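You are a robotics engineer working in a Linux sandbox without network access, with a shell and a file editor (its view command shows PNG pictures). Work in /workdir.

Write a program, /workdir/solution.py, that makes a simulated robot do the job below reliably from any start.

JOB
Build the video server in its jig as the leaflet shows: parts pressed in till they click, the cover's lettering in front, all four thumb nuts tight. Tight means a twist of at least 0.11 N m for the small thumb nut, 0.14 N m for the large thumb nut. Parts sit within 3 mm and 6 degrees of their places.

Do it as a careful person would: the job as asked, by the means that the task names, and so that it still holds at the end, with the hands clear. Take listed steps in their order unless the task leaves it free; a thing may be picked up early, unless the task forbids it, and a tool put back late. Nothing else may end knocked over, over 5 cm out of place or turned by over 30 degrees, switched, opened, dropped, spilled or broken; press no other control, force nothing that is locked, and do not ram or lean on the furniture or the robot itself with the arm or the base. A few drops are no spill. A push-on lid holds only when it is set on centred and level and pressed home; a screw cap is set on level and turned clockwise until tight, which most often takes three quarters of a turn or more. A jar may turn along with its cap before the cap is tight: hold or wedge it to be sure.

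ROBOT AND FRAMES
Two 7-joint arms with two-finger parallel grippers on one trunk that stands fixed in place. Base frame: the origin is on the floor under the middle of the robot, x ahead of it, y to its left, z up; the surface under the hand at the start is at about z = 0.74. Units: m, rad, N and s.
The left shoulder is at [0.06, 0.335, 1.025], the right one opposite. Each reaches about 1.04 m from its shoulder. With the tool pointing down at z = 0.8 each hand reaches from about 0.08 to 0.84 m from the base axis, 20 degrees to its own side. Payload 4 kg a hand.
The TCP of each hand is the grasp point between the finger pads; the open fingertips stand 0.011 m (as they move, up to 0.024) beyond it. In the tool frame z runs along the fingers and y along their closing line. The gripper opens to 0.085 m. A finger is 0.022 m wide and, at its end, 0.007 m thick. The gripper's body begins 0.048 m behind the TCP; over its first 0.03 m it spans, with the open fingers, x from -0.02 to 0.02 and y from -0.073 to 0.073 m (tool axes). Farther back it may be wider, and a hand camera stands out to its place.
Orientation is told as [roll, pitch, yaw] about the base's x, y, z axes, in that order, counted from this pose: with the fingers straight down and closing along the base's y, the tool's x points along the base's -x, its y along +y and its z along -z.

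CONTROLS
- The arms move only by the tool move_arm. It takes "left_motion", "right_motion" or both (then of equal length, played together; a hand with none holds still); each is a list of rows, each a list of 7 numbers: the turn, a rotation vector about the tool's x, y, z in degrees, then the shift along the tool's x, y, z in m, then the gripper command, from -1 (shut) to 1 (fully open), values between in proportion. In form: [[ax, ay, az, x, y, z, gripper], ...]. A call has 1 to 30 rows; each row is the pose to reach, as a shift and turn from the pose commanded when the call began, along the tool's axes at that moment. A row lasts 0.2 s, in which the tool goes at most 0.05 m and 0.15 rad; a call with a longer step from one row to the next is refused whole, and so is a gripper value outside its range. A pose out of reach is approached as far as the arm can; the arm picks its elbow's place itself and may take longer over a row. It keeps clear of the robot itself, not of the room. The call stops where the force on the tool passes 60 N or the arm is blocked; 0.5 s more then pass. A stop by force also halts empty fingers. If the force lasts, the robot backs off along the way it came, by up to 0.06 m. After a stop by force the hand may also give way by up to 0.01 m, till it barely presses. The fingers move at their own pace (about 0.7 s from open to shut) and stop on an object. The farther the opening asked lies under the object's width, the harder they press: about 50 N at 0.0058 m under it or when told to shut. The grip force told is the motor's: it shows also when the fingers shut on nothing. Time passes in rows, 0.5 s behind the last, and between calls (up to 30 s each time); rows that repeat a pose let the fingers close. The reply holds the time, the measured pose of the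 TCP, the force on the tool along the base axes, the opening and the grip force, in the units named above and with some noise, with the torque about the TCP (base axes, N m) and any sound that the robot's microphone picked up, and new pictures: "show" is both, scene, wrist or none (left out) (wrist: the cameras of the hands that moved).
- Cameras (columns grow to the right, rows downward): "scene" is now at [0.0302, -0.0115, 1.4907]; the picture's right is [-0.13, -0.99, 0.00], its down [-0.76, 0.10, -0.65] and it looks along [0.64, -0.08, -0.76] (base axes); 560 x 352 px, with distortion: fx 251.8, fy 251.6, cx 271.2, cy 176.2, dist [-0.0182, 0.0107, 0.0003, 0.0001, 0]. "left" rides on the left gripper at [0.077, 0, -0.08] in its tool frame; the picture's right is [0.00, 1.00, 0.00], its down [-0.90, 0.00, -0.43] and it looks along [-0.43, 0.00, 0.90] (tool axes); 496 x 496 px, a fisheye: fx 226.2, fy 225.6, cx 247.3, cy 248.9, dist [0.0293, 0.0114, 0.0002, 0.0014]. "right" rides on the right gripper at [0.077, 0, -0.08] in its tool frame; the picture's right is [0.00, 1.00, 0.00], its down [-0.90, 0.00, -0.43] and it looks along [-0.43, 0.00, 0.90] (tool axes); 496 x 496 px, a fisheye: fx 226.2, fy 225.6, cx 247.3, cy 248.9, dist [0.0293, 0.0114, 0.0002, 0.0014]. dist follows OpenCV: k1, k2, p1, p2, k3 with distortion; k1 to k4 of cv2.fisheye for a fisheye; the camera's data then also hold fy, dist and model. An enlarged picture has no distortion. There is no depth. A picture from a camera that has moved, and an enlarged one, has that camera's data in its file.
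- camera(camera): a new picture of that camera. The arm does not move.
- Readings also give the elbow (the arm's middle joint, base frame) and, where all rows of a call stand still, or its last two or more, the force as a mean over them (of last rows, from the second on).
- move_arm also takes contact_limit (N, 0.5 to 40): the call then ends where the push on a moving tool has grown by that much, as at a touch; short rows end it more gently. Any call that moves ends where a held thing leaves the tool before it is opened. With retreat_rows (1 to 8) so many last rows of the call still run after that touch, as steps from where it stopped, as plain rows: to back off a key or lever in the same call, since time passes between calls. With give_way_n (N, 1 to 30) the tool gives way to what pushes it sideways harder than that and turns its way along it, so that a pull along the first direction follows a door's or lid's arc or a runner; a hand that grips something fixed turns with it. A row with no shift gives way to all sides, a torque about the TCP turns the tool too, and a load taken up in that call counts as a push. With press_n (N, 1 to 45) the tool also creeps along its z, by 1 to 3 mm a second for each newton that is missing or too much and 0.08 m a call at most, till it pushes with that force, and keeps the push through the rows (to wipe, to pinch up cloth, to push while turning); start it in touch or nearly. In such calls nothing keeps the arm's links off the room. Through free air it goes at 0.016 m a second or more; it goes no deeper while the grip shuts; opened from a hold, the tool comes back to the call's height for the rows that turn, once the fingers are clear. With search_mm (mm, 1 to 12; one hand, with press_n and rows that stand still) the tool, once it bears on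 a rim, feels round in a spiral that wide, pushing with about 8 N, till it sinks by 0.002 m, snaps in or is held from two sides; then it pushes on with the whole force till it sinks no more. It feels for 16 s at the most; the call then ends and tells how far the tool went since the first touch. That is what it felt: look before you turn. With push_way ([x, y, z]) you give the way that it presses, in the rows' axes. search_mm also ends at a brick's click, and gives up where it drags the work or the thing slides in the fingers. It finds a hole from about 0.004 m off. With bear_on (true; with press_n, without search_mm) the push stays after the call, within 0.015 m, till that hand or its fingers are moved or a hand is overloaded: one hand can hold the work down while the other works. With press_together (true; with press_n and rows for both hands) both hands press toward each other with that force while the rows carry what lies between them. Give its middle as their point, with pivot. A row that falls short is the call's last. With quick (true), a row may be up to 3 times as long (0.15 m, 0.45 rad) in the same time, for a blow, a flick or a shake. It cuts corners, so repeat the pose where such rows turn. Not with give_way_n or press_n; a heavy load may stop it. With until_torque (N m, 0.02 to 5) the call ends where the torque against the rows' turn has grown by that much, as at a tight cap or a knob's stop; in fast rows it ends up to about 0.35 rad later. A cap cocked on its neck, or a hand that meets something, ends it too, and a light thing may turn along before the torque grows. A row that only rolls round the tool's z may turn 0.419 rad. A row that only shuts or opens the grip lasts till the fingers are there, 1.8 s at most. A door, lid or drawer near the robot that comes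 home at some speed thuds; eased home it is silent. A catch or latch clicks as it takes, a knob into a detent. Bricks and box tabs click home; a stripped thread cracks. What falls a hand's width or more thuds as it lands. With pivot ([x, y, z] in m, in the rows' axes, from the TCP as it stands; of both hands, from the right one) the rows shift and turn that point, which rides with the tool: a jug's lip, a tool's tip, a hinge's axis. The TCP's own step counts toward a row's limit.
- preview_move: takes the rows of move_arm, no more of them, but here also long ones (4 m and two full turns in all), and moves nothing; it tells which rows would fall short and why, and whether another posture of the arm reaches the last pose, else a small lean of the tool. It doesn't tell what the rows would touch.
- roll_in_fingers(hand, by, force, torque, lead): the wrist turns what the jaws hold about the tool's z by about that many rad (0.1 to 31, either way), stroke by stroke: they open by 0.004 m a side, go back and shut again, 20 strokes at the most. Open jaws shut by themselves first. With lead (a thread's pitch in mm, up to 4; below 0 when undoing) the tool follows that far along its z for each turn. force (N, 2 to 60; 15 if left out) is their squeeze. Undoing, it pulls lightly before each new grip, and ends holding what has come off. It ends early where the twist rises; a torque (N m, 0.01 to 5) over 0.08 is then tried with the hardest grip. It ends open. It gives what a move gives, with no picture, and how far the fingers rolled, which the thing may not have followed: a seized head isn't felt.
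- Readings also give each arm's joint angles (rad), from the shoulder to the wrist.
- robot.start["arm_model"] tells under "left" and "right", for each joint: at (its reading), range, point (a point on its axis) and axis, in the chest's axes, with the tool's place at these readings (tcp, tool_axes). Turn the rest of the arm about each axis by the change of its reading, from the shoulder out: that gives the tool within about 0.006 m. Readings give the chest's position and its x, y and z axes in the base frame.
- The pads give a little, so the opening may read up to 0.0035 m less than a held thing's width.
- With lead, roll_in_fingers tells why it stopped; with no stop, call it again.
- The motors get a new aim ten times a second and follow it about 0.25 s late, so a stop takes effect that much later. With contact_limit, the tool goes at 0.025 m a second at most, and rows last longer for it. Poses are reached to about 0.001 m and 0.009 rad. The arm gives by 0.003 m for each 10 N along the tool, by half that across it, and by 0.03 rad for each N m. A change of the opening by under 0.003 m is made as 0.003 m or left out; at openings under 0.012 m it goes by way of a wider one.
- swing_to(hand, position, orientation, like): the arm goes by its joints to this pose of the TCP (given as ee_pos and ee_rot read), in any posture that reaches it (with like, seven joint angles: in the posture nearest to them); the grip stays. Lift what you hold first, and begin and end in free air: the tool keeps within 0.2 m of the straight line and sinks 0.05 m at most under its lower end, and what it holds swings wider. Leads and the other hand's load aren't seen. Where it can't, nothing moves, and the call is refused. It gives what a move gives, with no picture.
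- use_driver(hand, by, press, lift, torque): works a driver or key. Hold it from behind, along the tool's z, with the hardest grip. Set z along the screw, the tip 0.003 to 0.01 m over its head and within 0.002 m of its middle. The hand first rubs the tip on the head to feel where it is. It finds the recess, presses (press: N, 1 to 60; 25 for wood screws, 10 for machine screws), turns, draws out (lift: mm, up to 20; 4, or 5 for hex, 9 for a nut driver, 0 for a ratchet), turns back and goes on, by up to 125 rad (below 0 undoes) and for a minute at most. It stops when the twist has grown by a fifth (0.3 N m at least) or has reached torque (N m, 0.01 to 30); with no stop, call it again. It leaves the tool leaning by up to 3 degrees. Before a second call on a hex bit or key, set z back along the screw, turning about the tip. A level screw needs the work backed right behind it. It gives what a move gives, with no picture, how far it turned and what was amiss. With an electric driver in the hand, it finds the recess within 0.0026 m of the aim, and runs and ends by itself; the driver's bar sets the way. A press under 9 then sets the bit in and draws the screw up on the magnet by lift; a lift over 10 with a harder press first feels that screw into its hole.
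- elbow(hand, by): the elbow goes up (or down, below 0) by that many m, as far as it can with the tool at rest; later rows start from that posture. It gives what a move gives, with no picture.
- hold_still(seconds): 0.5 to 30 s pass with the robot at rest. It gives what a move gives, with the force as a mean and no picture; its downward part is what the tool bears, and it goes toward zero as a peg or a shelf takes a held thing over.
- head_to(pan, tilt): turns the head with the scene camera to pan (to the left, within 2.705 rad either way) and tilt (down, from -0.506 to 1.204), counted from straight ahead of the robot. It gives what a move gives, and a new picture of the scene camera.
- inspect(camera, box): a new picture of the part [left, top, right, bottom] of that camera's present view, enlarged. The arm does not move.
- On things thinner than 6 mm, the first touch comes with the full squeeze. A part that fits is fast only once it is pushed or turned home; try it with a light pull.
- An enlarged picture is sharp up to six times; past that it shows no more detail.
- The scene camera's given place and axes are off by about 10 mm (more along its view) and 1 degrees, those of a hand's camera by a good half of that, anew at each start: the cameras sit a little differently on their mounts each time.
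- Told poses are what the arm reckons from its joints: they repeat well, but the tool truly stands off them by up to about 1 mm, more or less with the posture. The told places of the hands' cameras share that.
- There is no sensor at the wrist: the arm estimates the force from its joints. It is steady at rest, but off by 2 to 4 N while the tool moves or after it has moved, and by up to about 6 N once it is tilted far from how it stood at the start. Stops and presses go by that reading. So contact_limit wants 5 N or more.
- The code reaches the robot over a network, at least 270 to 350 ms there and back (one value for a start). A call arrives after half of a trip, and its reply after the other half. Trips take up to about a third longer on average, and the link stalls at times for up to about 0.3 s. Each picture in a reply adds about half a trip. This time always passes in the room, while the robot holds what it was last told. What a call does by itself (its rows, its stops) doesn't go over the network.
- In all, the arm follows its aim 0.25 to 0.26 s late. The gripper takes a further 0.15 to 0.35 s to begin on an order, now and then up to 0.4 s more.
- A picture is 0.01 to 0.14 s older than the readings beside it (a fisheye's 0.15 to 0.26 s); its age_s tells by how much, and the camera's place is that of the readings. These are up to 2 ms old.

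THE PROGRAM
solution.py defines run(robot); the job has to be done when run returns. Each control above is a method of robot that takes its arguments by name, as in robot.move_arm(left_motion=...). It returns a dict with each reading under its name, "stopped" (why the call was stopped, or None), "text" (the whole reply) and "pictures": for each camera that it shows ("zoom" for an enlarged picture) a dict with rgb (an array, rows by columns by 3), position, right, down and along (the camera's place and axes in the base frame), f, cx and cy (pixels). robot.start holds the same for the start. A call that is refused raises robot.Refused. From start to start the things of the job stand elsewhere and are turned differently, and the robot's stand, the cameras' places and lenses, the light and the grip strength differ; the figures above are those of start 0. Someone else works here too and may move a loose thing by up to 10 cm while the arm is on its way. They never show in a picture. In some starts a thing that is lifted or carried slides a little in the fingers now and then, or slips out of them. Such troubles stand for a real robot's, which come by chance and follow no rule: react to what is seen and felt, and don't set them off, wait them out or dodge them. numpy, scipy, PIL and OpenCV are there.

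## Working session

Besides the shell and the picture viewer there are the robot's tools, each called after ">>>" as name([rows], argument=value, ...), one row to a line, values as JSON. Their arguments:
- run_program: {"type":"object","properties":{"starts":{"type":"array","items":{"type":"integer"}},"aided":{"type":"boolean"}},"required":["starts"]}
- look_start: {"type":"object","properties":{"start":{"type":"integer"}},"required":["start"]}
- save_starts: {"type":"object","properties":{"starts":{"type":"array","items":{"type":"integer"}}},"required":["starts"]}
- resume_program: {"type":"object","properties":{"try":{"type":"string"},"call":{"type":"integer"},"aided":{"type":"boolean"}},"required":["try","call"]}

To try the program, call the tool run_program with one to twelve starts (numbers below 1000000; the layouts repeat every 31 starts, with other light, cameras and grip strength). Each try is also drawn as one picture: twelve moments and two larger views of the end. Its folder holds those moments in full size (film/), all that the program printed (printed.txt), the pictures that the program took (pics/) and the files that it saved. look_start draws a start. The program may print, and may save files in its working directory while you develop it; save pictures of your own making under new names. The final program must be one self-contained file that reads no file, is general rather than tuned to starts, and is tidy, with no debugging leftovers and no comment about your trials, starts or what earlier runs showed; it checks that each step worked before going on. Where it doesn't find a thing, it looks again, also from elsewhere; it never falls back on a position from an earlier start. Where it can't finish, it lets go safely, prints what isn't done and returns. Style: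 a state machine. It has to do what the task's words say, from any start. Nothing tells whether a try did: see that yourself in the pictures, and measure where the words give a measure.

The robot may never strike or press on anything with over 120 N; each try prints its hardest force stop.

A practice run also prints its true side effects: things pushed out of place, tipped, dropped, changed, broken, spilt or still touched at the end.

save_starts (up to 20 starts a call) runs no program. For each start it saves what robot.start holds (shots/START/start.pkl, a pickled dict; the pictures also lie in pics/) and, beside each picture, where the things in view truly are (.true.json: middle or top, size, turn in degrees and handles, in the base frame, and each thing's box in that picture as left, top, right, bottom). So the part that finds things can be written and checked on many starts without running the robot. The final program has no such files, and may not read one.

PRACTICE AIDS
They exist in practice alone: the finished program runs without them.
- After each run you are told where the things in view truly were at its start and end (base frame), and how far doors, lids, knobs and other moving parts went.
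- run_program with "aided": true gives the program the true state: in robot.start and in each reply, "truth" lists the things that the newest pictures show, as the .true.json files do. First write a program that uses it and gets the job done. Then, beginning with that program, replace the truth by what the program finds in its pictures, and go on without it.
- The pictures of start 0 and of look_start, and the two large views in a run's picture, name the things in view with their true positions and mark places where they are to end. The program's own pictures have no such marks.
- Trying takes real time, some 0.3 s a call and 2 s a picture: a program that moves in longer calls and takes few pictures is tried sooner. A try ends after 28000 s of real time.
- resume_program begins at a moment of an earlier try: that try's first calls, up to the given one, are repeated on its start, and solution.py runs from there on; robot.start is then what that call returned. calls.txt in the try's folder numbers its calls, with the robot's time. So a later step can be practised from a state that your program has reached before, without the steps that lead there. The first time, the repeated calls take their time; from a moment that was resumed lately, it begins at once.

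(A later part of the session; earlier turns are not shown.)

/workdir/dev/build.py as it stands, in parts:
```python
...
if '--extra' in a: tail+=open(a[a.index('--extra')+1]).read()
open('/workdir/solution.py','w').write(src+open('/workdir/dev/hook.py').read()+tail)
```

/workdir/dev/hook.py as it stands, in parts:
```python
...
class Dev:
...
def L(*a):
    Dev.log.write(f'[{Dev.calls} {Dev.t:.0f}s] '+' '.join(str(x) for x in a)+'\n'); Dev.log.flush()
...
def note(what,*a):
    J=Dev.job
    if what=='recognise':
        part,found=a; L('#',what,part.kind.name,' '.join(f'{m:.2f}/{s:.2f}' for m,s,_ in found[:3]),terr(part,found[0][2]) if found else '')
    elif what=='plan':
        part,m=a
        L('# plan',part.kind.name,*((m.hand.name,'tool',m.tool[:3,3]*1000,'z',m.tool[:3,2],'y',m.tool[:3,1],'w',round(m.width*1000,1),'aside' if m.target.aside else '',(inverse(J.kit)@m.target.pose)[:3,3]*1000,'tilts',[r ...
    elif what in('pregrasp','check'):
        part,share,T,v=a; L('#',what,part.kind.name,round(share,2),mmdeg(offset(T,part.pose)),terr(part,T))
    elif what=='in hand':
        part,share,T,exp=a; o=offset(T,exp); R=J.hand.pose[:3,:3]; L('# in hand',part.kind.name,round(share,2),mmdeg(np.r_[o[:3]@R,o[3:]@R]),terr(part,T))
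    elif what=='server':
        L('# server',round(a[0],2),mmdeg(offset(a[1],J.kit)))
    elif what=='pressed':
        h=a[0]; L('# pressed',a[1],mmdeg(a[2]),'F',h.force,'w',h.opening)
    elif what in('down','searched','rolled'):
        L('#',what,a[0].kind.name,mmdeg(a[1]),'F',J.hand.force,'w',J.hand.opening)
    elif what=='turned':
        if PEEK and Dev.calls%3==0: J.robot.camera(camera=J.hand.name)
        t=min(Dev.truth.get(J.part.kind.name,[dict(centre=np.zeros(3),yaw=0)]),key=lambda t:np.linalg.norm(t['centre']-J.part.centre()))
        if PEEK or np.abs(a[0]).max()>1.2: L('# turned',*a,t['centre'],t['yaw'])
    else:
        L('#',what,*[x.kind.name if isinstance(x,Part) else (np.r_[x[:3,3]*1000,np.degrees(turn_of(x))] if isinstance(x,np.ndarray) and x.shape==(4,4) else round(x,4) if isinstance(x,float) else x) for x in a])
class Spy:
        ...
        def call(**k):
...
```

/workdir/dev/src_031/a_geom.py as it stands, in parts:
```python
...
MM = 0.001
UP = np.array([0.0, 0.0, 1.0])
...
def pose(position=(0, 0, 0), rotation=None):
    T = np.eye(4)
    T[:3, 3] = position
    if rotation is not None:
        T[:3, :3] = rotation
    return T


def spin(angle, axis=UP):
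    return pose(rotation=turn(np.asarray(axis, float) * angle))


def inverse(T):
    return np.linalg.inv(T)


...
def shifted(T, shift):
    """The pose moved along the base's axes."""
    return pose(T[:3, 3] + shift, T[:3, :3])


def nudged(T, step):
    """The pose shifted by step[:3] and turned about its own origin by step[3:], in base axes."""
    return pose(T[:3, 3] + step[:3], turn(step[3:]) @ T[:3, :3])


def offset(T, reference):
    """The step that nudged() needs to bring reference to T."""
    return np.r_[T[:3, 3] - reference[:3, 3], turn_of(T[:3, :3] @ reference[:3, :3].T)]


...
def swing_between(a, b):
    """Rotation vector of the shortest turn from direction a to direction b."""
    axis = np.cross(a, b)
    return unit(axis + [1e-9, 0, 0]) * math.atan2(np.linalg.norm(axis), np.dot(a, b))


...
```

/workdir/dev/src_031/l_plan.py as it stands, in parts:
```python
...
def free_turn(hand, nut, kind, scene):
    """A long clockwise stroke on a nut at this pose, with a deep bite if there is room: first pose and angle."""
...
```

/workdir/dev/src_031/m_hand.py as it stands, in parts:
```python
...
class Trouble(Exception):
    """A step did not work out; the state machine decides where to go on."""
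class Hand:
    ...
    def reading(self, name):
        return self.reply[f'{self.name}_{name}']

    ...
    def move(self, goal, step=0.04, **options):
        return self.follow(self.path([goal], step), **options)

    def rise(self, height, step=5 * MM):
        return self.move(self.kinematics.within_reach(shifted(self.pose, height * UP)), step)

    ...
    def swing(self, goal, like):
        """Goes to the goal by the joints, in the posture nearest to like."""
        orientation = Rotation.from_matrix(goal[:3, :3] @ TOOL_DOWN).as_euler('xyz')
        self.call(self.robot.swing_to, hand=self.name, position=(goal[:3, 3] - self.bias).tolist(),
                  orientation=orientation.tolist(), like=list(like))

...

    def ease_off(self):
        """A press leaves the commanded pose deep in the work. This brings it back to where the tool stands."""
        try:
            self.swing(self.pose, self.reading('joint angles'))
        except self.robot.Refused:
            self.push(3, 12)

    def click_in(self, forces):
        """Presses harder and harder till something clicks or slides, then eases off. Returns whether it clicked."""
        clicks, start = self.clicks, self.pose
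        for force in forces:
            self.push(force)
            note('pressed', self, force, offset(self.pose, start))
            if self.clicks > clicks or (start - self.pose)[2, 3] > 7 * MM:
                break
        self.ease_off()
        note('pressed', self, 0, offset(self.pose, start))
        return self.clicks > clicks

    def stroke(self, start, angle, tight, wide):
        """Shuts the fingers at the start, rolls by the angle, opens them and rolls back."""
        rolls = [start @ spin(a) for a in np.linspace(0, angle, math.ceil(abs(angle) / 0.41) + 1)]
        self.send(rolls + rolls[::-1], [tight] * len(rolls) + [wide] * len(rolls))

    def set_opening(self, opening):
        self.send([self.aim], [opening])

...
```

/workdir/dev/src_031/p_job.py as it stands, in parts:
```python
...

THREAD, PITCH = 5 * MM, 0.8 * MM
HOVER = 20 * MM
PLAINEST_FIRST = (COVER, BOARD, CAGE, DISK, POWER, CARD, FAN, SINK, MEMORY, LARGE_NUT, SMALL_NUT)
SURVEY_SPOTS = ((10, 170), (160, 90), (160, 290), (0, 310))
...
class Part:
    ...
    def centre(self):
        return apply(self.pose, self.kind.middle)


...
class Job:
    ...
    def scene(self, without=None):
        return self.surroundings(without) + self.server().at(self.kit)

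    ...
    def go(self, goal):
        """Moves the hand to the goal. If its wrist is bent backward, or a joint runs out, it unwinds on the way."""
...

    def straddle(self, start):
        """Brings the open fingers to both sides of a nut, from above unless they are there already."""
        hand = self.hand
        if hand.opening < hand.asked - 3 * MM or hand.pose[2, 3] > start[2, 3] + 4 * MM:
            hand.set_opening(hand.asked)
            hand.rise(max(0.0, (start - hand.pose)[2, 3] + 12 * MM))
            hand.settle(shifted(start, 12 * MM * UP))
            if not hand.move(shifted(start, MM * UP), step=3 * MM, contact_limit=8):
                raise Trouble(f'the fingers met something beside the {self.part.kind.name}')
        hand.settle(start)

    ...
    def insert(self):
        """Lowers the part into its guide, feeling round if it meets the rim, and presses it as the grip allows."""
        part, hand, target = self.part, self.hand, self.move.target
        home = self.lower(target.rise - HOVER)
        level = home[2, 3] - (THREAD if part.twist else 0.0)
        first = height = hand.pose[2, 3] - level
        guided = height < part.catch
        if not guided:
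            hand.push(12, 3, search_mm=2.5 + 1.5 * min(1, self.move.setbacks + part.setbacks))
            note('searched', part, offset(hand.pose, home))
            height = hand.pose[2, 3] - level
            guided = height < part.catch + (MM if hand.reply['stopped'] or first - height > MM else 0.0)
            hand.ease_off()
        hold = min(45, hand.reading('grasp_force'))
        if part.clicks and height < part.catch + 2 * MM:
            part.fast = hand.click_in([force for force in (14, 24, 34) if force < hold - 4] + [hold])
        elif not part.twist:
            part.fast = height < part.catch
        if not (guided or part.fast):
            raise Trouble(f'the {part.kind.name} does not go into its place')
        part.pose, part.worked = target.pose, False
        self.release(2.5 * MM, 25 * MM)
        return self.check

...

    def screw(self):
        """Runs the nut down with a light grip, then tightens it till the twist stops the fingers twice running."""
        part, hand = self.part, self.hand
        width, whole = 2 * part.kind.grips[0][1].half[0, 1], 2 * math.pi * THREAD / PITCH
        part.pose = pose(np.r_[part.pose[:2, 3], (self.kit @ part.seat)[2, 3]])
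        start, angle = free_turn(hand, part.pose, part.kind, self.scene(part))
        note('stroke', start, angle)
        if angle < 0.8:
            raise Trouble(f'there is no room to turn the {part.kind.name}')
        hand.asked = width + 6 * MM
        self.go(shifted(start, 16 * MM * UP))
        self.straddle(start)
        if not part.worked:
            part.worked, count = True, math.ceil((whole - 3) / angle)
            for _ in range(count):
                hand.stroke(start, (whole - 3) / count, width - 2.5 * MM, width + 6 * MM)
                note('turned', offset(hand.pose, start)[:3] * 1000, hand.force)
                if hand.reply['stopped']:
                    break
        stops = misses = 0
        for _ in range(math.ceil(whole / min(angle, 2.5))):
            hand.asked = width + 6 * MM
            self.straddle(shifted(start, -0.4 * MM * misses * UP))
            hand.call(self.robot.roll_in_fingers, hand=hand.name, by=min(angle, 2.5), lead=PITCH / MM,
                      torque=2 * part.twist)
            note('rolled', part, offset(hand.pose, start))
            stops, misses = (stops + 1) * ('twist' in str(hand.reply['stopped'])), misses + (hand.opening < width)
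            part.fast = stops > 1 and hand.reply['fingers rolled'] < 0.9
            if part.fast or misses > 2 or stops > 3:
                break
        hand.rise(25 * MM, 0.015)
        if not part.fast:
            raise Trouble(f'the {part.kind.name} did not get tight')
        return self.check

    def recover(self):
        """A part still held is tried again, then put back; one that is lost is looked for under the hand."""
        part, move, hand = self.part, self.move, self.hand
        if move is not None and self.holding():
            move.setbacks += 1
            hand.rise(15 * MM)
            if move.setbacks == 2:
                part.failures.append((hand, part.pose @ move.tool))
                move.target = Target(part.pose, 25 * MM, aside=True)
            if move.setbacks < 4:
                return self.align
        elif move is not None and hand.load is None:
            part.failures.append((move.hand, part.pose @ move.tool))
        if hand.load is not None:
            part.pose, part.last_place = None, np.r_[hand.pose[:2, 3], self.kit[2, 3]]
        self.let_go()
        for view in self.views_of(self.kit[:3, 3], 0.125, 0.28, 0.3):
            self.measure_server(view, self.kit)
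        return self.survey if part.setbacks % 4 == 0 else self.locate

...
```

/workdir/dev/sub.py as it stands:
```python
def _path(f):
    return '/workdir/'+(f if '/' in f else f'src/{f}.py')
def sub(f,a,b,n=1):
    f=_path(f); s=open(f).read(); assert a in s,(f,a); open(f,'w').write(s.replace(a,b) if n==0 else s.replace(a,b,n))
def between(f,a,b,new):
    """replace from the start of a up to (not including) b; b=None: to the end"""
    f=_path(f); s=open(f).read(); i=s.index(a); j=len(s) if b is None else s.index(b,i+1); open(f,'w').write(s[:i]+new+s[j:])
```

```bash
cd /workdir; r=$(ls runs | tail -1); echo $r; grep -E 'probe|open|shut|stroke|crack|heard|Trace|Error|TROUB' runs/$r/log.txt | sed -E 's/^\[[^]]*\] //' | tr '\n' '|' | cut -c1-2500
```

```text
034_start1
== probe large thumb nut|open 0.025 -34.0 4.9|stroke 0 yaw -34.0 -36.0 -36.0 0.0188 0.1|stroke 1 yaw -36.0 -36.0 -37.0 0.0192 0.0|stroke 2 yaw -37.0 -37.0 -37.0 0.0196 0.1|stroke 3 yaw -37.0 -38.0 -38.0 0.02 0.0|probe 3 tq 0.108 yaw -37.0 0.02|probe 6 tq 0.188 yaw -37.0 0.02|probe 9 tq 0.098 yaw -37.0 0.0196|probe 12 tq 0.153 yaw -37.0 0.0196|probe 15 tq 0.042 yaw -38.0 0.0192|probe 18 tq 0.253 yaw -38.0 0.0188|probe 21 tq 0.103 yaw -38.0 0.0188|probe 24 tq -0.02 yaw -38.0 0.0183|probe 28 tq -0.035 yaw -36.0 0.0188|probe 32 tq -0.035 yaw -32.0 0.0188|probe 36 tq -0.113 yaw -27.0 0.0188|probe 42 tq -0.082 yaw -21.0 0.0188|probe 48 tq 0.008 yaw -14.0 0.0188|open 0.07 -125.0 4.9|stroke 0 yaw -125.0 -130.0 -130.0 0.0192 0.0|stroke 1 yaw -130.0 -130.0 -130.0 0.0188 0.1|stroke 2 yaw -130.0 -131.0 -131.0 0.0188 0.0|stroke 3 yaw -131.0 -132.0 -132.0 0.0196 0.2|probe 3 tq 0.213 yaw -132.0 0.0192|probe 6 tq 0.09 yaw -132.0 0.0192|probe 9 tq 0.158 yaw -133.0 0.0188|probe 12 tq -0.073 yaw -132.0 0.0183|probe 15 tq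 -0.142 yaw -131.0 0.0188|probe 18 tq -0.04 yaw -129.0 0.0188|probe 21 tq -0.107 yaw -125.0 0.0188|probe 24 tq -0.098 yaw -122.0 0.0188|probe 28 tq -0.107 yaw -118.0 0.0188|probe 32 tq -0.075 yaw -114.0 0.0188|probe 36 tq 0.015 yaw -109.0 0.0188|probe 42 tq -0.025 yaw -103.0 0.0188|probe 48 tq -0.033 yaw -97.0 0.0183|
```

```bash
cd /workdir; cat > dev/p.py <<'EOF'
exec(open('/workdir/dev/sub.py').read())
sub('m_hand','''    def ease_off(self):
        """A press leaves the commanded pose deep in the work. This brings it back to where the tool stands."""
        try:
            self.swing(self.pose, self.reading('joint angles'))
''','''    def ease_off(self, goal):
        """A press leaves the commanded pose deep in the work. This brings it back to a goal at the tool."""
        try:
            self.swing(goal, self.reading('joint angles'))
''')
sub('m_hand','''        self.ease_off()
        note('pressed', self, 0''','''        self.ease_off(self.pose)
        note('pressed', self, 0''')
sub('m_hand','''    def stroke(self, start, angle, tight, wide):
        """Shuts the fingers at the start, rolls by the angle, opens them and rolls back."""
        rolls = [start @ spin(a) for a in np.linspace(0, angle, math.ceil(abs(angle) / 0.41) + 1)]
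''','''    def stroke(self, start, angle, tight, wide, step=0.41):
        """Shuts the fingers at the start, rolls by the angle, opens them and rolls back."""
        rolls = [start @ spin(a) for a in np.linspace(0, angle, math.ceil(abs(angle) / step) + 1)]
''')
sub('p_job','''            hand.ease_off()
''','''            foot = hand.pose @ self.move.in_hand
            hand.ease_off(nudged(foot, np.r_[0, 0, 0, swing_between(foot[:3, 2], UP)]) @ inverse(self.move.in_hand))
''')
between('p_job','    def screw(self):','    def recover(self):','''    def screw(self):
        """Runs the nut down with a light grip, turns it till the twist stops the fingers twice running, and
        finishes with two strokes of the hardest grip, in which the fingers slip round it."""
        part, hand = self.part, self.hand
        width, whole = 2 * part.kind.grips[0][1].half[0, 1], 2 * math.pi * THREAD / PITCH
        part.pose = pose(np.r_[part.pose[:2, 3], (self.kit @ part.seat)[2, 3]])
        start, angle = free_turn(hand, part.pose, part.kind, self.scene(part))
        note('stroke', start, angle)
        if angle < SHORTEST_STROKE:
            raise Trouble(f'there is no room to turn the {part.kind.name}')
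        wide = hand.asked = width + 6 * MM
        self.go(shifted(start, 16 * MM * UP))
        self.straddle(start, wide)
        if not part.worked:
            part.worked, count = True, math.ceil((whole - 3) / angle)
            for _ in range(count):
                hand.stroke(start, (whole - 3) / count, width - 2.5 * MM, wide)
                note('turned', offset(hand.pose, start)[:3] * 1000, hand.force)
                if hand.reply['stopped']:
                    break
        stops = misses = 0
        for _ in range(math.ceil(whole / min(angle, 2.5))):
            hand.call(self.robot.roll_in_fingers, hand=hand.name, by=min(angle, 2.5), lead=PITCH / MM,
                      torque=2 * part.twist)
            note('rolled', part, offset(hand.pose, start))
            stops, misses = (stops + 1) * ('twist' in str(hand.reply['stopped'])), misses + (hand.opening < width)
            part.fast = stops > 1 and hand.reply['fingers rolled'] < 0.9
            self.straddle(shifted(start, -0.4 * MM * misses * UP), wide)
            if part.fast or misses > 2 or stops > 3:
                break
        for _ in range(2 * part.fast):
            note('closing')
            hand.stroke(hand.aim, SHORTEST_STROKE, 0.0, wide, step=0.11)
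        note('closing')
        hand.rise(25 * MM, 0.015)
        if not part.fast:
            raise Trouble(f'the {part.kind.name} did not get tight')
        return self.check

''')
sub('p_job','''    def straddle(self, start):
        """Brings the open fingers to both sides of a nut, from above unless they are there already."""
        hand = self.hand
        if hand.opening < hand.asked - 3 * MM or hand.pose[2, 3] > start[2, 3] + 4 * MM:
            hand.set_opening(hand.asked)
''','''    def straddle(self, start, opening):
        """Brings the open fingers to both sides of a nut, from above unless they are there already."""
        hand = self.hand
        hand.asked = opening
        if hand.opening < opening - 3 * MM or hand.pose[2, 3] > start[2, 3] + 4 * MM:
            hand.set_opening(opening)
''')
sub('p_job','THREAD, PITCH = 5 * MM, 0.8 * MM\n','THREAD, PITCH = 5 * MM, 0.8 * MM\nSHORTEST_STROKE = 0.8\n')
sub('dev/hook.py',"    elif what=='turned':","""    elif what=='closing':
        if Dev.truth:
            J.robot.camera(camera=J.hand.name)
            t=min(Dev.truth.get(J.part.kind.name,[dict(centre=np.zeros(3),yaw=0)]),key=lambda t:np.linalg.norm(t['centre']-J.part.centre()))
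            L('# closing',t['centre'],t['yaw'],J.hand.opening)
    elif what=='turned':""")
EOF
python dev/p.py; cat dev/drops.py; grep -n '== plan' runs/031_start19/log.txt | tail -8; N=40 W=170 dev/lr 031_start1 488 535
```

```text
DROPS=2; MOST_SETBACKS=99; RNG=np.random.default_rng(5)
_align=Job.align
def align(self):
    part,move,hand=self.part,self.move,self.hand
    n=getattr(part,'drops',0)
    if n>=DROPS or move.setbacks or move.target.aside: return _align(self)
    part.drops=n+1; part.setbacks=0; part.failures=[]
    goal=hand.kinematics.within_reach(shifted(move.target.pose@inverse(move.in_hand),move.target.rise*UP))
    path=hand.route(goal,self.scene(part),self.kit[2,3]+np.array(CARRYING_HEIGHTS))
    if path is None or len(path)<2: return _align(self)
    k=int(RNG.integers(1,len(path))); a=max(0,k-4); hand.follow(path[:a]); rest=path[a:k+2]
    hand.send(rest,[hand.asked]*(k-a)+[min(0.085,move.width+0.014)]*(len(rest)-k+a))
    L('# FORCED DROP',part.kind.name,'row',k,'of',len(path),'at',apply(inverse(self.kit),apply(path[k]@move.in_hand,part.kind.middle))*1000)
    part.pose,part.last_place=None,np.r_[hand.pose[:2,3],self.kit[2,3]]
    self.release(7*MM,40*MM); Dev.state='sample0'; old=Dev.truth.pop(part.kind.name,[])
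    self.views_of(part.last_place,0.12+0.5*part.kind.radius,0.3,0.3,2)
    ts=[t for t in Dev.truth.get(part.kind.name,[]) if all(np.linalg.norm(np.array(t['centre'])-(apply(self.kit@p.seat,p.kind.middle) if p.seated else p.centre()))>0.006 for p in self.parts if p is not part and p.kind is part.kind and (p.seated or p.pose is not None))]
    if ts:
        t=ts[0]; L('# LANDED',part.kind.name,apply(inverse(self.kit),t['centre'])*1000,'tilt',t['tilt'],'yaw',t['yaw']); Dev.state='sample1'; r=part.kind.radius
        if t['tilt']%90>3 and t['tilt']%90<87 or t['centre'][2]>self.kit[2,3]+part.kind.size.max()/2+0.002 or np.abs(apply(inverse(self.kit),t['centre'])[:2]/[0.07,0.12]).max()<1:
            self.views_of(np.array(t['centre']),1.1*r+0.025,max(0.18,0.12+1.7*r),0.45,3)
    else: L('# LANDED unseen')
    return self.locate
Job.align=align
_locate=Job.locate
def locate(self):
    if self.part.setbacks>6 or (self.part.setbacks>4 and self.part.pose is None):
        L('# GAVE UP',self.part.kind.name); self.part.seated=True; return self.choose
    return _locate(self)
Job.locate=locate
245:[353 898s] == plan cooling fan
268:[377 942s] == plan disk cage
284:[401 1002s] == plan disk cage
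309:[426 1060s] == plan small disk
332:[451 1115s] == plan small disk
355:[479 1169s] == plan server cover
375:[503 1227s] == plan large thumb nut
407:[554 1424s] == plan large thumb nut
[494 1214s] # recognise server cover 1.12/0.74 1.11/0.74 0.86/0.45 err [ 0.26  1.   -0.32] tilt 0/0
[494 1214s] # plan server cover left tool [  0.     1.34 118.17] z [ 0.   -0.13 -0.99] y [1. 0. 0.] w 14.0  [ 0.  -0.   3.3] tilts [8, 7]
[497 1223s] # pregrasp server cover 0.7 [-0.58  0.07 -0.27  0.    0.02  0.01] err [-0.31  1.06 -0.58] tilt 0/0
[499 1228s] # gripped server cover 0.0136 0.014 48.8
[501 1230s]     move_arm {} stopped in row 3 (left hand): the held thing left the tool 
[501 1230s] !! TROUBLE the hand did not get through: stopped in row 3 (left hand): the held thing left the tool; the commanded pose is now the measured one
[507 1245s] # server 0.59 [ 0.11  0.48  0.    0.   -0.   -0.06]
[514 1260s] # recognise server cover 1.11/0.76 0.73/0.34 0.18/0.17 err [ 0.54  0.76 -0.28] tilt 0/0
[520 1272s] # recognise server cover 1.09/0.70 1.09/0.70 1.06/0.70 err [ 0.8   0.36 -0.38] tilt 1/0
[520 1272s] # plan server cover left tool [  0.     1.34 118.17] z [ 0.   -0.13 -0.99] y [1. 0. 0.] w 14.0  [0.  0.  3.3] tilts [8, 7]
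[523 1282s] # pregrasp server cover 0.71 [-0.61  0.28 -0.26  0.1  -0.    0.01] err [ 0.19  0.55 -0.64] tilt 0/0
[525 1287s] # gripped server cover 0.014 0.014 49.0
[529 1293s] # in hand server cover 0.71 [ 0.07  0.    0.09 -0.02  0.11 -0.04] err [ 0.4   0.65 -0.95] tilt 0/0
[529 1293s] # server slid 0.0 0.0 [-14.   -14.     0.     0.     0.   -42.32]
[529 1293s] # server 0.0 [ 0.  0.  0. -0.  0. -0.]
[534 1308s]     move_arm {'contact_limit': 7} stopped in row 22 (left hand): CONTACT 
[534 1308s] # down server cover [ 0.43  0.58 -0.8  -0.2   0.07 -0.26] F [-0.8 -0.9 -0.1] w 0.0136
```

```bash
cd /workdir; grep -c 'SHORTEST_STROKE' src/p_job.py; python - <<'EOF'
exec(open('/workdir/dev/sub.py').read())
s=open('dev/drops.py').read()
i=s.index("        if t['tilt']%90>3"); j=s.index("    else: L('# LANDED unseen')")
s=s[:i]+s[j:]
s=s.replace('default_rng(5)','default_rng(11)').replace("self.part.setbacks>6 or (self.part.setbacks>4 and self.part.pose is None)","self.part.setbacks>9 or (self.part.setbacks>4 and self.part.pose is None)")
open('dev/drops.py','w').write(s)
EOF
python dev/build.py --resume 031_start19 426 plan --extra dev/drops.py --limit 4200; python -c "import ast;ast.parse(open('solution.py').read())"
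```

```text
3
```

>>> resume_program(try="031_start19", call=426, aided=true)

```text
start 19: the program ran to its end; ended at 4205 s after 1249 calls; force stops 0; side effects: none; picture: runs/035_start19/film.png
truly, at the start (base frame, m): main board middle [0.73, -0.04, 0.766], turned -90.0 degrees; server cover middle [0.74, 0.165, 0.804], turned -90.0 degrees; small thumb nut middle [0.58, 0.08, 0.753], turned -90.0 degrees; small thumb nut middle [0.58, 0.13, 0.753], turned -90.0 degrees; heat sink middle [0.78, -0.139, 0.76], turned -103.0 degrees; memory module middle [0.635, 0.11, 0.763], turned -90.0 degrees; network card middle [0.587, 0.285, 0.753], turned 76.0 degrees; power block middle [0.627, 0.25, 0.761], turned -90.0 degrees; cooling fan middle [0.568, -0.351, 0.753], turned -31.0 degrees; disk cage middle [0.73, -0.25, 0.763], turned -90.0 degrees; small disk middle [0.735, -0.33, 0.783], turned -90.0 degrees; small disk middle [0.735, -0.39, 0.783], turned -90.0 degrees; large thumb nut middle [0.617, -0.226, 0.754], turned -152.0 degrees; large thumb nut middle [0.6, -0.275, 0.754], turned -90.0 degrees; server chassis middle [0.58, -0.07, 0.797], turned -90.0 degrees; server kit board middle [0.655, -0.07, 0.749], turned -90.0 degrees
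truly, at the end (base frame, m): main board middle [0.579, -0.036, 0.766], turned -90.0 degrees; server cover middle [0.792, -0.055, 0.805], turned -91.0 degrees; small thumb nut middle [0.612, -0.076, 0.765], turned -157.0 degrees; small thumb nut middle [0.548, -0.001, 0.765], turned -45.0 degrees; heat sink middle [0.575, -0.036, 0.774], turned -90.0 degrees; memory module middle [0.537, -0.05, 0.775], turned -90.0 degrees; network card middle [0.57, -0.079, 0.78], turned 90.0 degrees; power block middle [0.587, 0.005, 0.773], turned -90.0 degrees; cooling fan middle [0.575, -0.036, 0.787], turned -90.0 degrees; disk cage middle [0.58, -0.133, 0.767], turned -90.0 degrees; small disk middle [0.58, -0.148, 0.791], turned 90.0 degrees; small disk middle [0.349, -0.139, 0.79], turned 108.0 degrees; large thumb nut middle [0.58, 0.029, 0.843], turned 58.0 degrees; large thumb nut middle [0.441, -0.272, 0.749], turned -90.0 degrees
Trouble: the hand did not get through: out of reach
Trouble: the hand did not get through: out of reach
Trouble: it found no way there; nothing moved
Trouble: the hand did not get through: out of reach
Trouble: the hand did not get through: out of reach
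Trouble: the hand did not get through: out of reach
Trouble: the hand did not get through: out of reach
Trouble: the hand did not get through: out of reach
Trouble: the hand did not get through: out of reach
Trouble: the hand did not get through: out of reach
Trouble: the hand did not get through: out of reach
Trouble: the hand did not get through: out of reach
Trouble: the hand did not get through: out of reach
Trouble: the server cover is nowhere to be seen
Trouble: the server cover is nowhere to be seen
Trouble: the fingers missed the large thumb nut
Trouble: the large thumb nut is not where it was
Trouble: the large thumb nut is not where it was
*k); o=mmdeg(offset(self.pose,poses[-1]))
    ~~~~~^^^^^^^^^^^^^^^^^^^
  File "solution.py", line 1211, in send
    self.call(self.robot.move_arm, **{self.name + '_motion': np.round(rows, 6).tolist()}, **options)
    ~~~~~~~~~^^^^^^^^^^^^^^^^^^^^^^^^^^^^^^^^^^^^^^^^^^^^^^^^^^^^^^^^^^^^^^^^^^^^^^^^^^^^^^^^^^^^^^^
  File "solution.py", line 1216, in call
    self.reply = control(**arguments)
                 ~~~~~~~^^^^^^^^^^^^^
  File "solution.py", line 2034, in call
    if Dev.t>LIMIT: raise SystemError('time limit')
                    ^^^^^^^^^^^^^^^^^^^^^^^^^^^^^^^
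SystemError: time limit

seated 13 calls 1674 pics 320 cpu 599
```

```bash
cd /workdir; r=$(ls runs | tail -1); echo $r; N=90 W=165 dev/lr $r 0 9999 'FORCED|LANDED|GAVE|TROUB|# plan|closing|Error|# check'
```

```text
035_start19
[427 0s] # plan small disk right tool [29.    0.   73.06] z [ 0.  0. -1.] y [0. 1. 0.] w 15.0  [ -0.  -78.    7.7] tilts [0, 0]
[435 1078s] # FORCED DROP small disk row 5 of 32 at [ 140.49 -229.89  165.29]
[443 1088s] # LANDED small disk [ 122.71 -230.67   35.33] tilt 0 yaw -66.0
[455 1107s] # plan small disk right tool [29.    0.   73.06] z [ 0.  0. -1.] y [ 0. -1.  0.] w 15.0  [ -0.  -78.    7.7] tilts [0, 0]
[462 1122s] # FORCED DROP small disk row 2 of 10 at [ 122.11 -230.96  165.26]
[470 1135s] # LANDED small disk [ 139.76 -222.79   35.35] tilt 0 yaw -66.0
[482 1155s] # plan small disk right tool [-29.     0.    73.06] z [ 0.  0. -1.] y [ 0. -1.  0.] w 15.0  [ -0.  -78.    7.7] tilts [0, 0]
[501 1192s] # check small disk 0.82 [-0.24  0.48  1.9  -0.17  0.63  0.09] err [-0.   -0.07  0.46] tilt 1/0
[511 1209s] # check small disk 0.87 [ 0.64  0.83  0.06  0.6  -0.55 -0.01] err [ 0.3  -0.6  -0.38] tilt 0/0
[517 1219s] # plan small disk right tool [-0.    0.   89.56] z [ 0.  0. -1.] y [0. 1. 0.] w 15.0  [  0.  -48.    7.7] tilts [0, 0]
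[525 1241s] # FORCED DROP small disk row 25 of 32 at [ 18.89 -81.84 165.15]
[533 1254s] # LANDED small disk [   4.86 -150.37   16.18] tilt 90 yaw -175.0
[545 1276s] # plan small disk left tool [-40.46  15.5   35.  ] z [ 0.5  -0.87  0.  ] y [0. 0. 1.] w 70.0 aside [-220.49 -117.4    42.06] tilts [40, 60]
[550 1308s] !! TROUBLE the hand did not get through: out of reach
[562 1330s] # plan small disk left tool [-40.46  15.5   35.  ] z [ 0.5  -0.87  0.  ] y [-0. -0. -1.] w 70.0 aside [-220.47 -117.43   42.06] tilts [40, 60]
[567 1352s] !! TROUBLE the hand did not get through: out of reach
[579 1374s] # plan small disk right tool [-40.46  15.5   35.  ] z [ 0.5  -0.87  0.  ] y [0. 0. 1.] w 70.0 aside [-207.68 -130.31   42.08] tilts [40, 60]
[587 1396s] !! TROUBLE it found no way there; nothing moved
[602 1432s] # plan small disk left tool [-5.15  0.   90.95] z [ 0.5   0.   -0.87] y [0. 1. 0.] w 15.0  [  0.  -48.    7.7] tilts [60, 30]
[611 1456s] # FORCED DROP small disk row 10 of 20 at [-134.76  -37.42  131.2 ]
[620 1471s] # LANDED small disk [-231.02  -68.04   41.87] tilt 90 yaw 108.0
[638 1516s] # plan small disk left tool [ 5.15  0.   90.95] z [-0.5   0.   -0.87] y [ 0. -1. -0.] w 15.0  [  0.  -48.    7.7] tilts [60, 30]
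[643 1552s] !! TROUBLE the hand did not get through: out of reach
[655 1575s] # plan small disk left tool [ 5.15  0.   90.95] z [-0.5   0.   -0.87] y [0. 1. 0.] w 15.0  [  0.  -48.    7.7] tilts [60, 30]
[660 1599s] !! TROUBLE the hand did not get through: out of reach
[672 1621s] # plan small disk left tool [ 5.15  0.   90.95] z [-0.5   0.   -0.87] y [ 0. -1. -0.] w 15.0  [ -0.  -48.    7.7] tilts [60, 30]
[677 1658s] !! TROUBLE the hand did not get through: out of reach
[689 1681s] # plan small disk left tool [ 5.15  0.   90.95] z [-0.5   0.   -0.87] y [0. 1. 0.] w 15.0  [  0.  -48.    7.7] tilts [60, 30]
[694 1704s] !! TROUBLE the hand did not get through: out of reach
[732 1775s] # plan small disk left tool [ 5.15  0.   90.95] z [-0.5   0.   -0.87] y [ 0. -1. -0.] w 15.0  [  0.  -48.    7.7] tilts [60, 30]
[737 1813s] !! TROUBLE the hand did not get through: out of reach
[749 1839s] # plan small disk left tool [ 5.15  0.   90.95] z [-0.5   0.   -0.87] y [0. 1. 0.] w 15.0  [  0.  -48.    7.7] tilts [60, 30]
[754 1862s] !! TROUBLE the hand did not get through: out of reach
[766 1888s] # plan small disk left tool [ 5.15  0.   90.95] z [-0.5   0.   -0.87] y [ 0. -1. -0.] w 15.0  [  0.  -48.    7.7] tilts [60, 30]
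[771 1922s] !! TROUBLE the hand did not get through: out of reach
[783 1948s] # plan small disk left tool [ 5.15  0.   90.95] z [-0.5   0.   -0.87] y [0. 1. 0.] w 15.0  [  0.  -48.    7.7] tilts [60, 30]
[788 1972s] !! TROUBLE the hand did not get through: out of reach
[826 2043s] # plan small disk left tool [ 5.15  0.   90.95] z [-0.5   0.   -0.87] y [ 0. -1. -0.] w 15.0  [ -0.  -48.    7.7] tilts [60, 30]
[831 2076s] !! TROUBLE the hand did not get through: out of reach
[843 2102s] # plan small disk left tool [ 5.15  0.   90.95] z [-0.5   0.   -0.87] y [0. 1. 0.] w 15.0  [ -0.  -48.    7.7] tilts [60, 30]
[848 2126s] !! TROUBLE the hand did not get through: out of reach
[854 2138s] # GAVE UP small disk
[861 2153s] # plan server cover left tool [  0.     1.34 118.17] z [ 0.   -0.13 -0.99] y [1. 0. 0.] w 14.0  [0.  0.  3.3] tilts [8, 8]
[869 2173s] # FORCED DROP server cover row 6 of 11 at [ 71.72 105.73 166.97]
[877 2187s] # LANDED server cover [81.44 97.88 79.32] tilt 17 yaw -85.0
[889 2213s] # plan server cover left tool [  0.     5.09 120.29] z [ 0.   -0.38 -0.92] y [1. 0. 0.] w 14.0  [0.  0.  3.3] tilts [31, 23]
[896 2238s] # FORCED DROP server cover row 4 of 6 at [ 16.    19.59 169.01]
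[905 2258s] # LANDED server cover [211.23  14.51  57.48] tilt 172 yaw -91.0
[1051 2624s] !! TROUBLE the server cover is nowhere to be seen
[1212 3052s] !! TROUBLE the server cover is nowhere to be seen
[1215 3062s] # GAVE UP server cover
[1221 3072s] # plan large thumb nut right tool [-0.   -0.   28.96] z [ 0.  0. -1.] y [-1.  0.  0.] w 18.6  [ -0.01 100.    94.  ] tilts [0, 0]
[1230 3094s] # FORCED DROP large thumb nut row 13 of 18 at [-98.26  26.44 123.42]
[1238 3108s] # LANDED large thumb nut [-133.82  211.47   -1.96] tilt 0 yaw -77.0
[1310 3275s] # plan large thumb nut right tool [14.44  0.   27.34] z [-0.71  0.   -0.71] y [ 0. -1. -0.] w 18.6 aside [  10.   -150.      0.09] tilts [39, 45]
[1315 3295s] !! TROUBLE the fingers missed the large thumb nut
[1326 3313s] !! TROUBLE the large thumb nut is not where it was
[1427 3565s] # plan large thumb nut right tool [-0.   -0.   28.96] z [ 0.  0. -1.] y [ 0.87 -0.5   0.  ] w 18.6  [ -0.01 100.    94.  ] tilts [0, 0]
[1435 3583s] # FORCED DROP large thumb nut row 1 of 26 at [-179.45  154.41   25.73]
[1444 3598s] # LANDED large thumb nut [-199.11  137.73   -2.05] tilt 0 yaw -87.0
[1456 3616s] # plan large thumb nut right tool [-0.   -0.   28.96] z [ 0.  0. -1.] y [-0.5   0.87  0.  ] w 18.6  [ -0.01 100.    94.  ] tilts [0, 0]
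[1473 3653s] # check large thumb nut 0.55 [ 0.59 -0.12 -0.25 -0.28 -0.12  0.  ] err [-0.03 -1.02 -0.46] tilt 0/0
[1492 3778s] # closing [0.58, 0.03, 0.843] 58.0 0.0249
[1494 3783s] # closing [0.58, 0.03, 0.843] 58.0 0.0243
[1496 3789s] # closing [0.58, 0.029, 0.843] 58.0 0.0243
[1499 3792s] # check large thumb nut 0.78 [-0.37  0.32  0.34  0.08 -0.08 -0.  ] err [-0.41  0.26  0.13] tilt 0/0
[1505 3803s] # plan large thumb nut right tool [ 0.   -0.   26.96] z [-0.  0. -1.] y [-0.5  -0.87  0.  ] w 18.6  [  -0.01 -100.     94.  ] tilts [0, 0]
[1512 3819s] # FORCED DROP large thumb nut row 4 of 8 at [ -56.07 -124.99  117.16]
[1520 3831s] # LANDED large thumb nut [  -6.35 -174.04    6.17] tilt 180 yaw 113.0
[1532 3852s] # plan large thumb nut right tool [-0.   -0.   26.96] z [ 0.  0. -1.] y [-1.  0.  0.] w 18.6  [  -0.01 -100.     94.  ] tilts [0, 0]
[1540 3874s] # FORCED DROP large thumb nut row 3 of 19 at [-124.84 -195.32   35.86]
[1548 3885s] # LANDED large thumb nut [ -87.38 -183.71    1.06] tilt 90 yaw 84.0
[1572 3944s] # plan large thumb nut right tool [23.89  0.    4.11] z [-0.99  0.    0.13] y [0. 1. 0.] w 18.6 aside [-134.   -200.02    1.77] tilts [8, 8]
[1592 3999s] !! TROUBLE the large thumb nut is not where it was
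```

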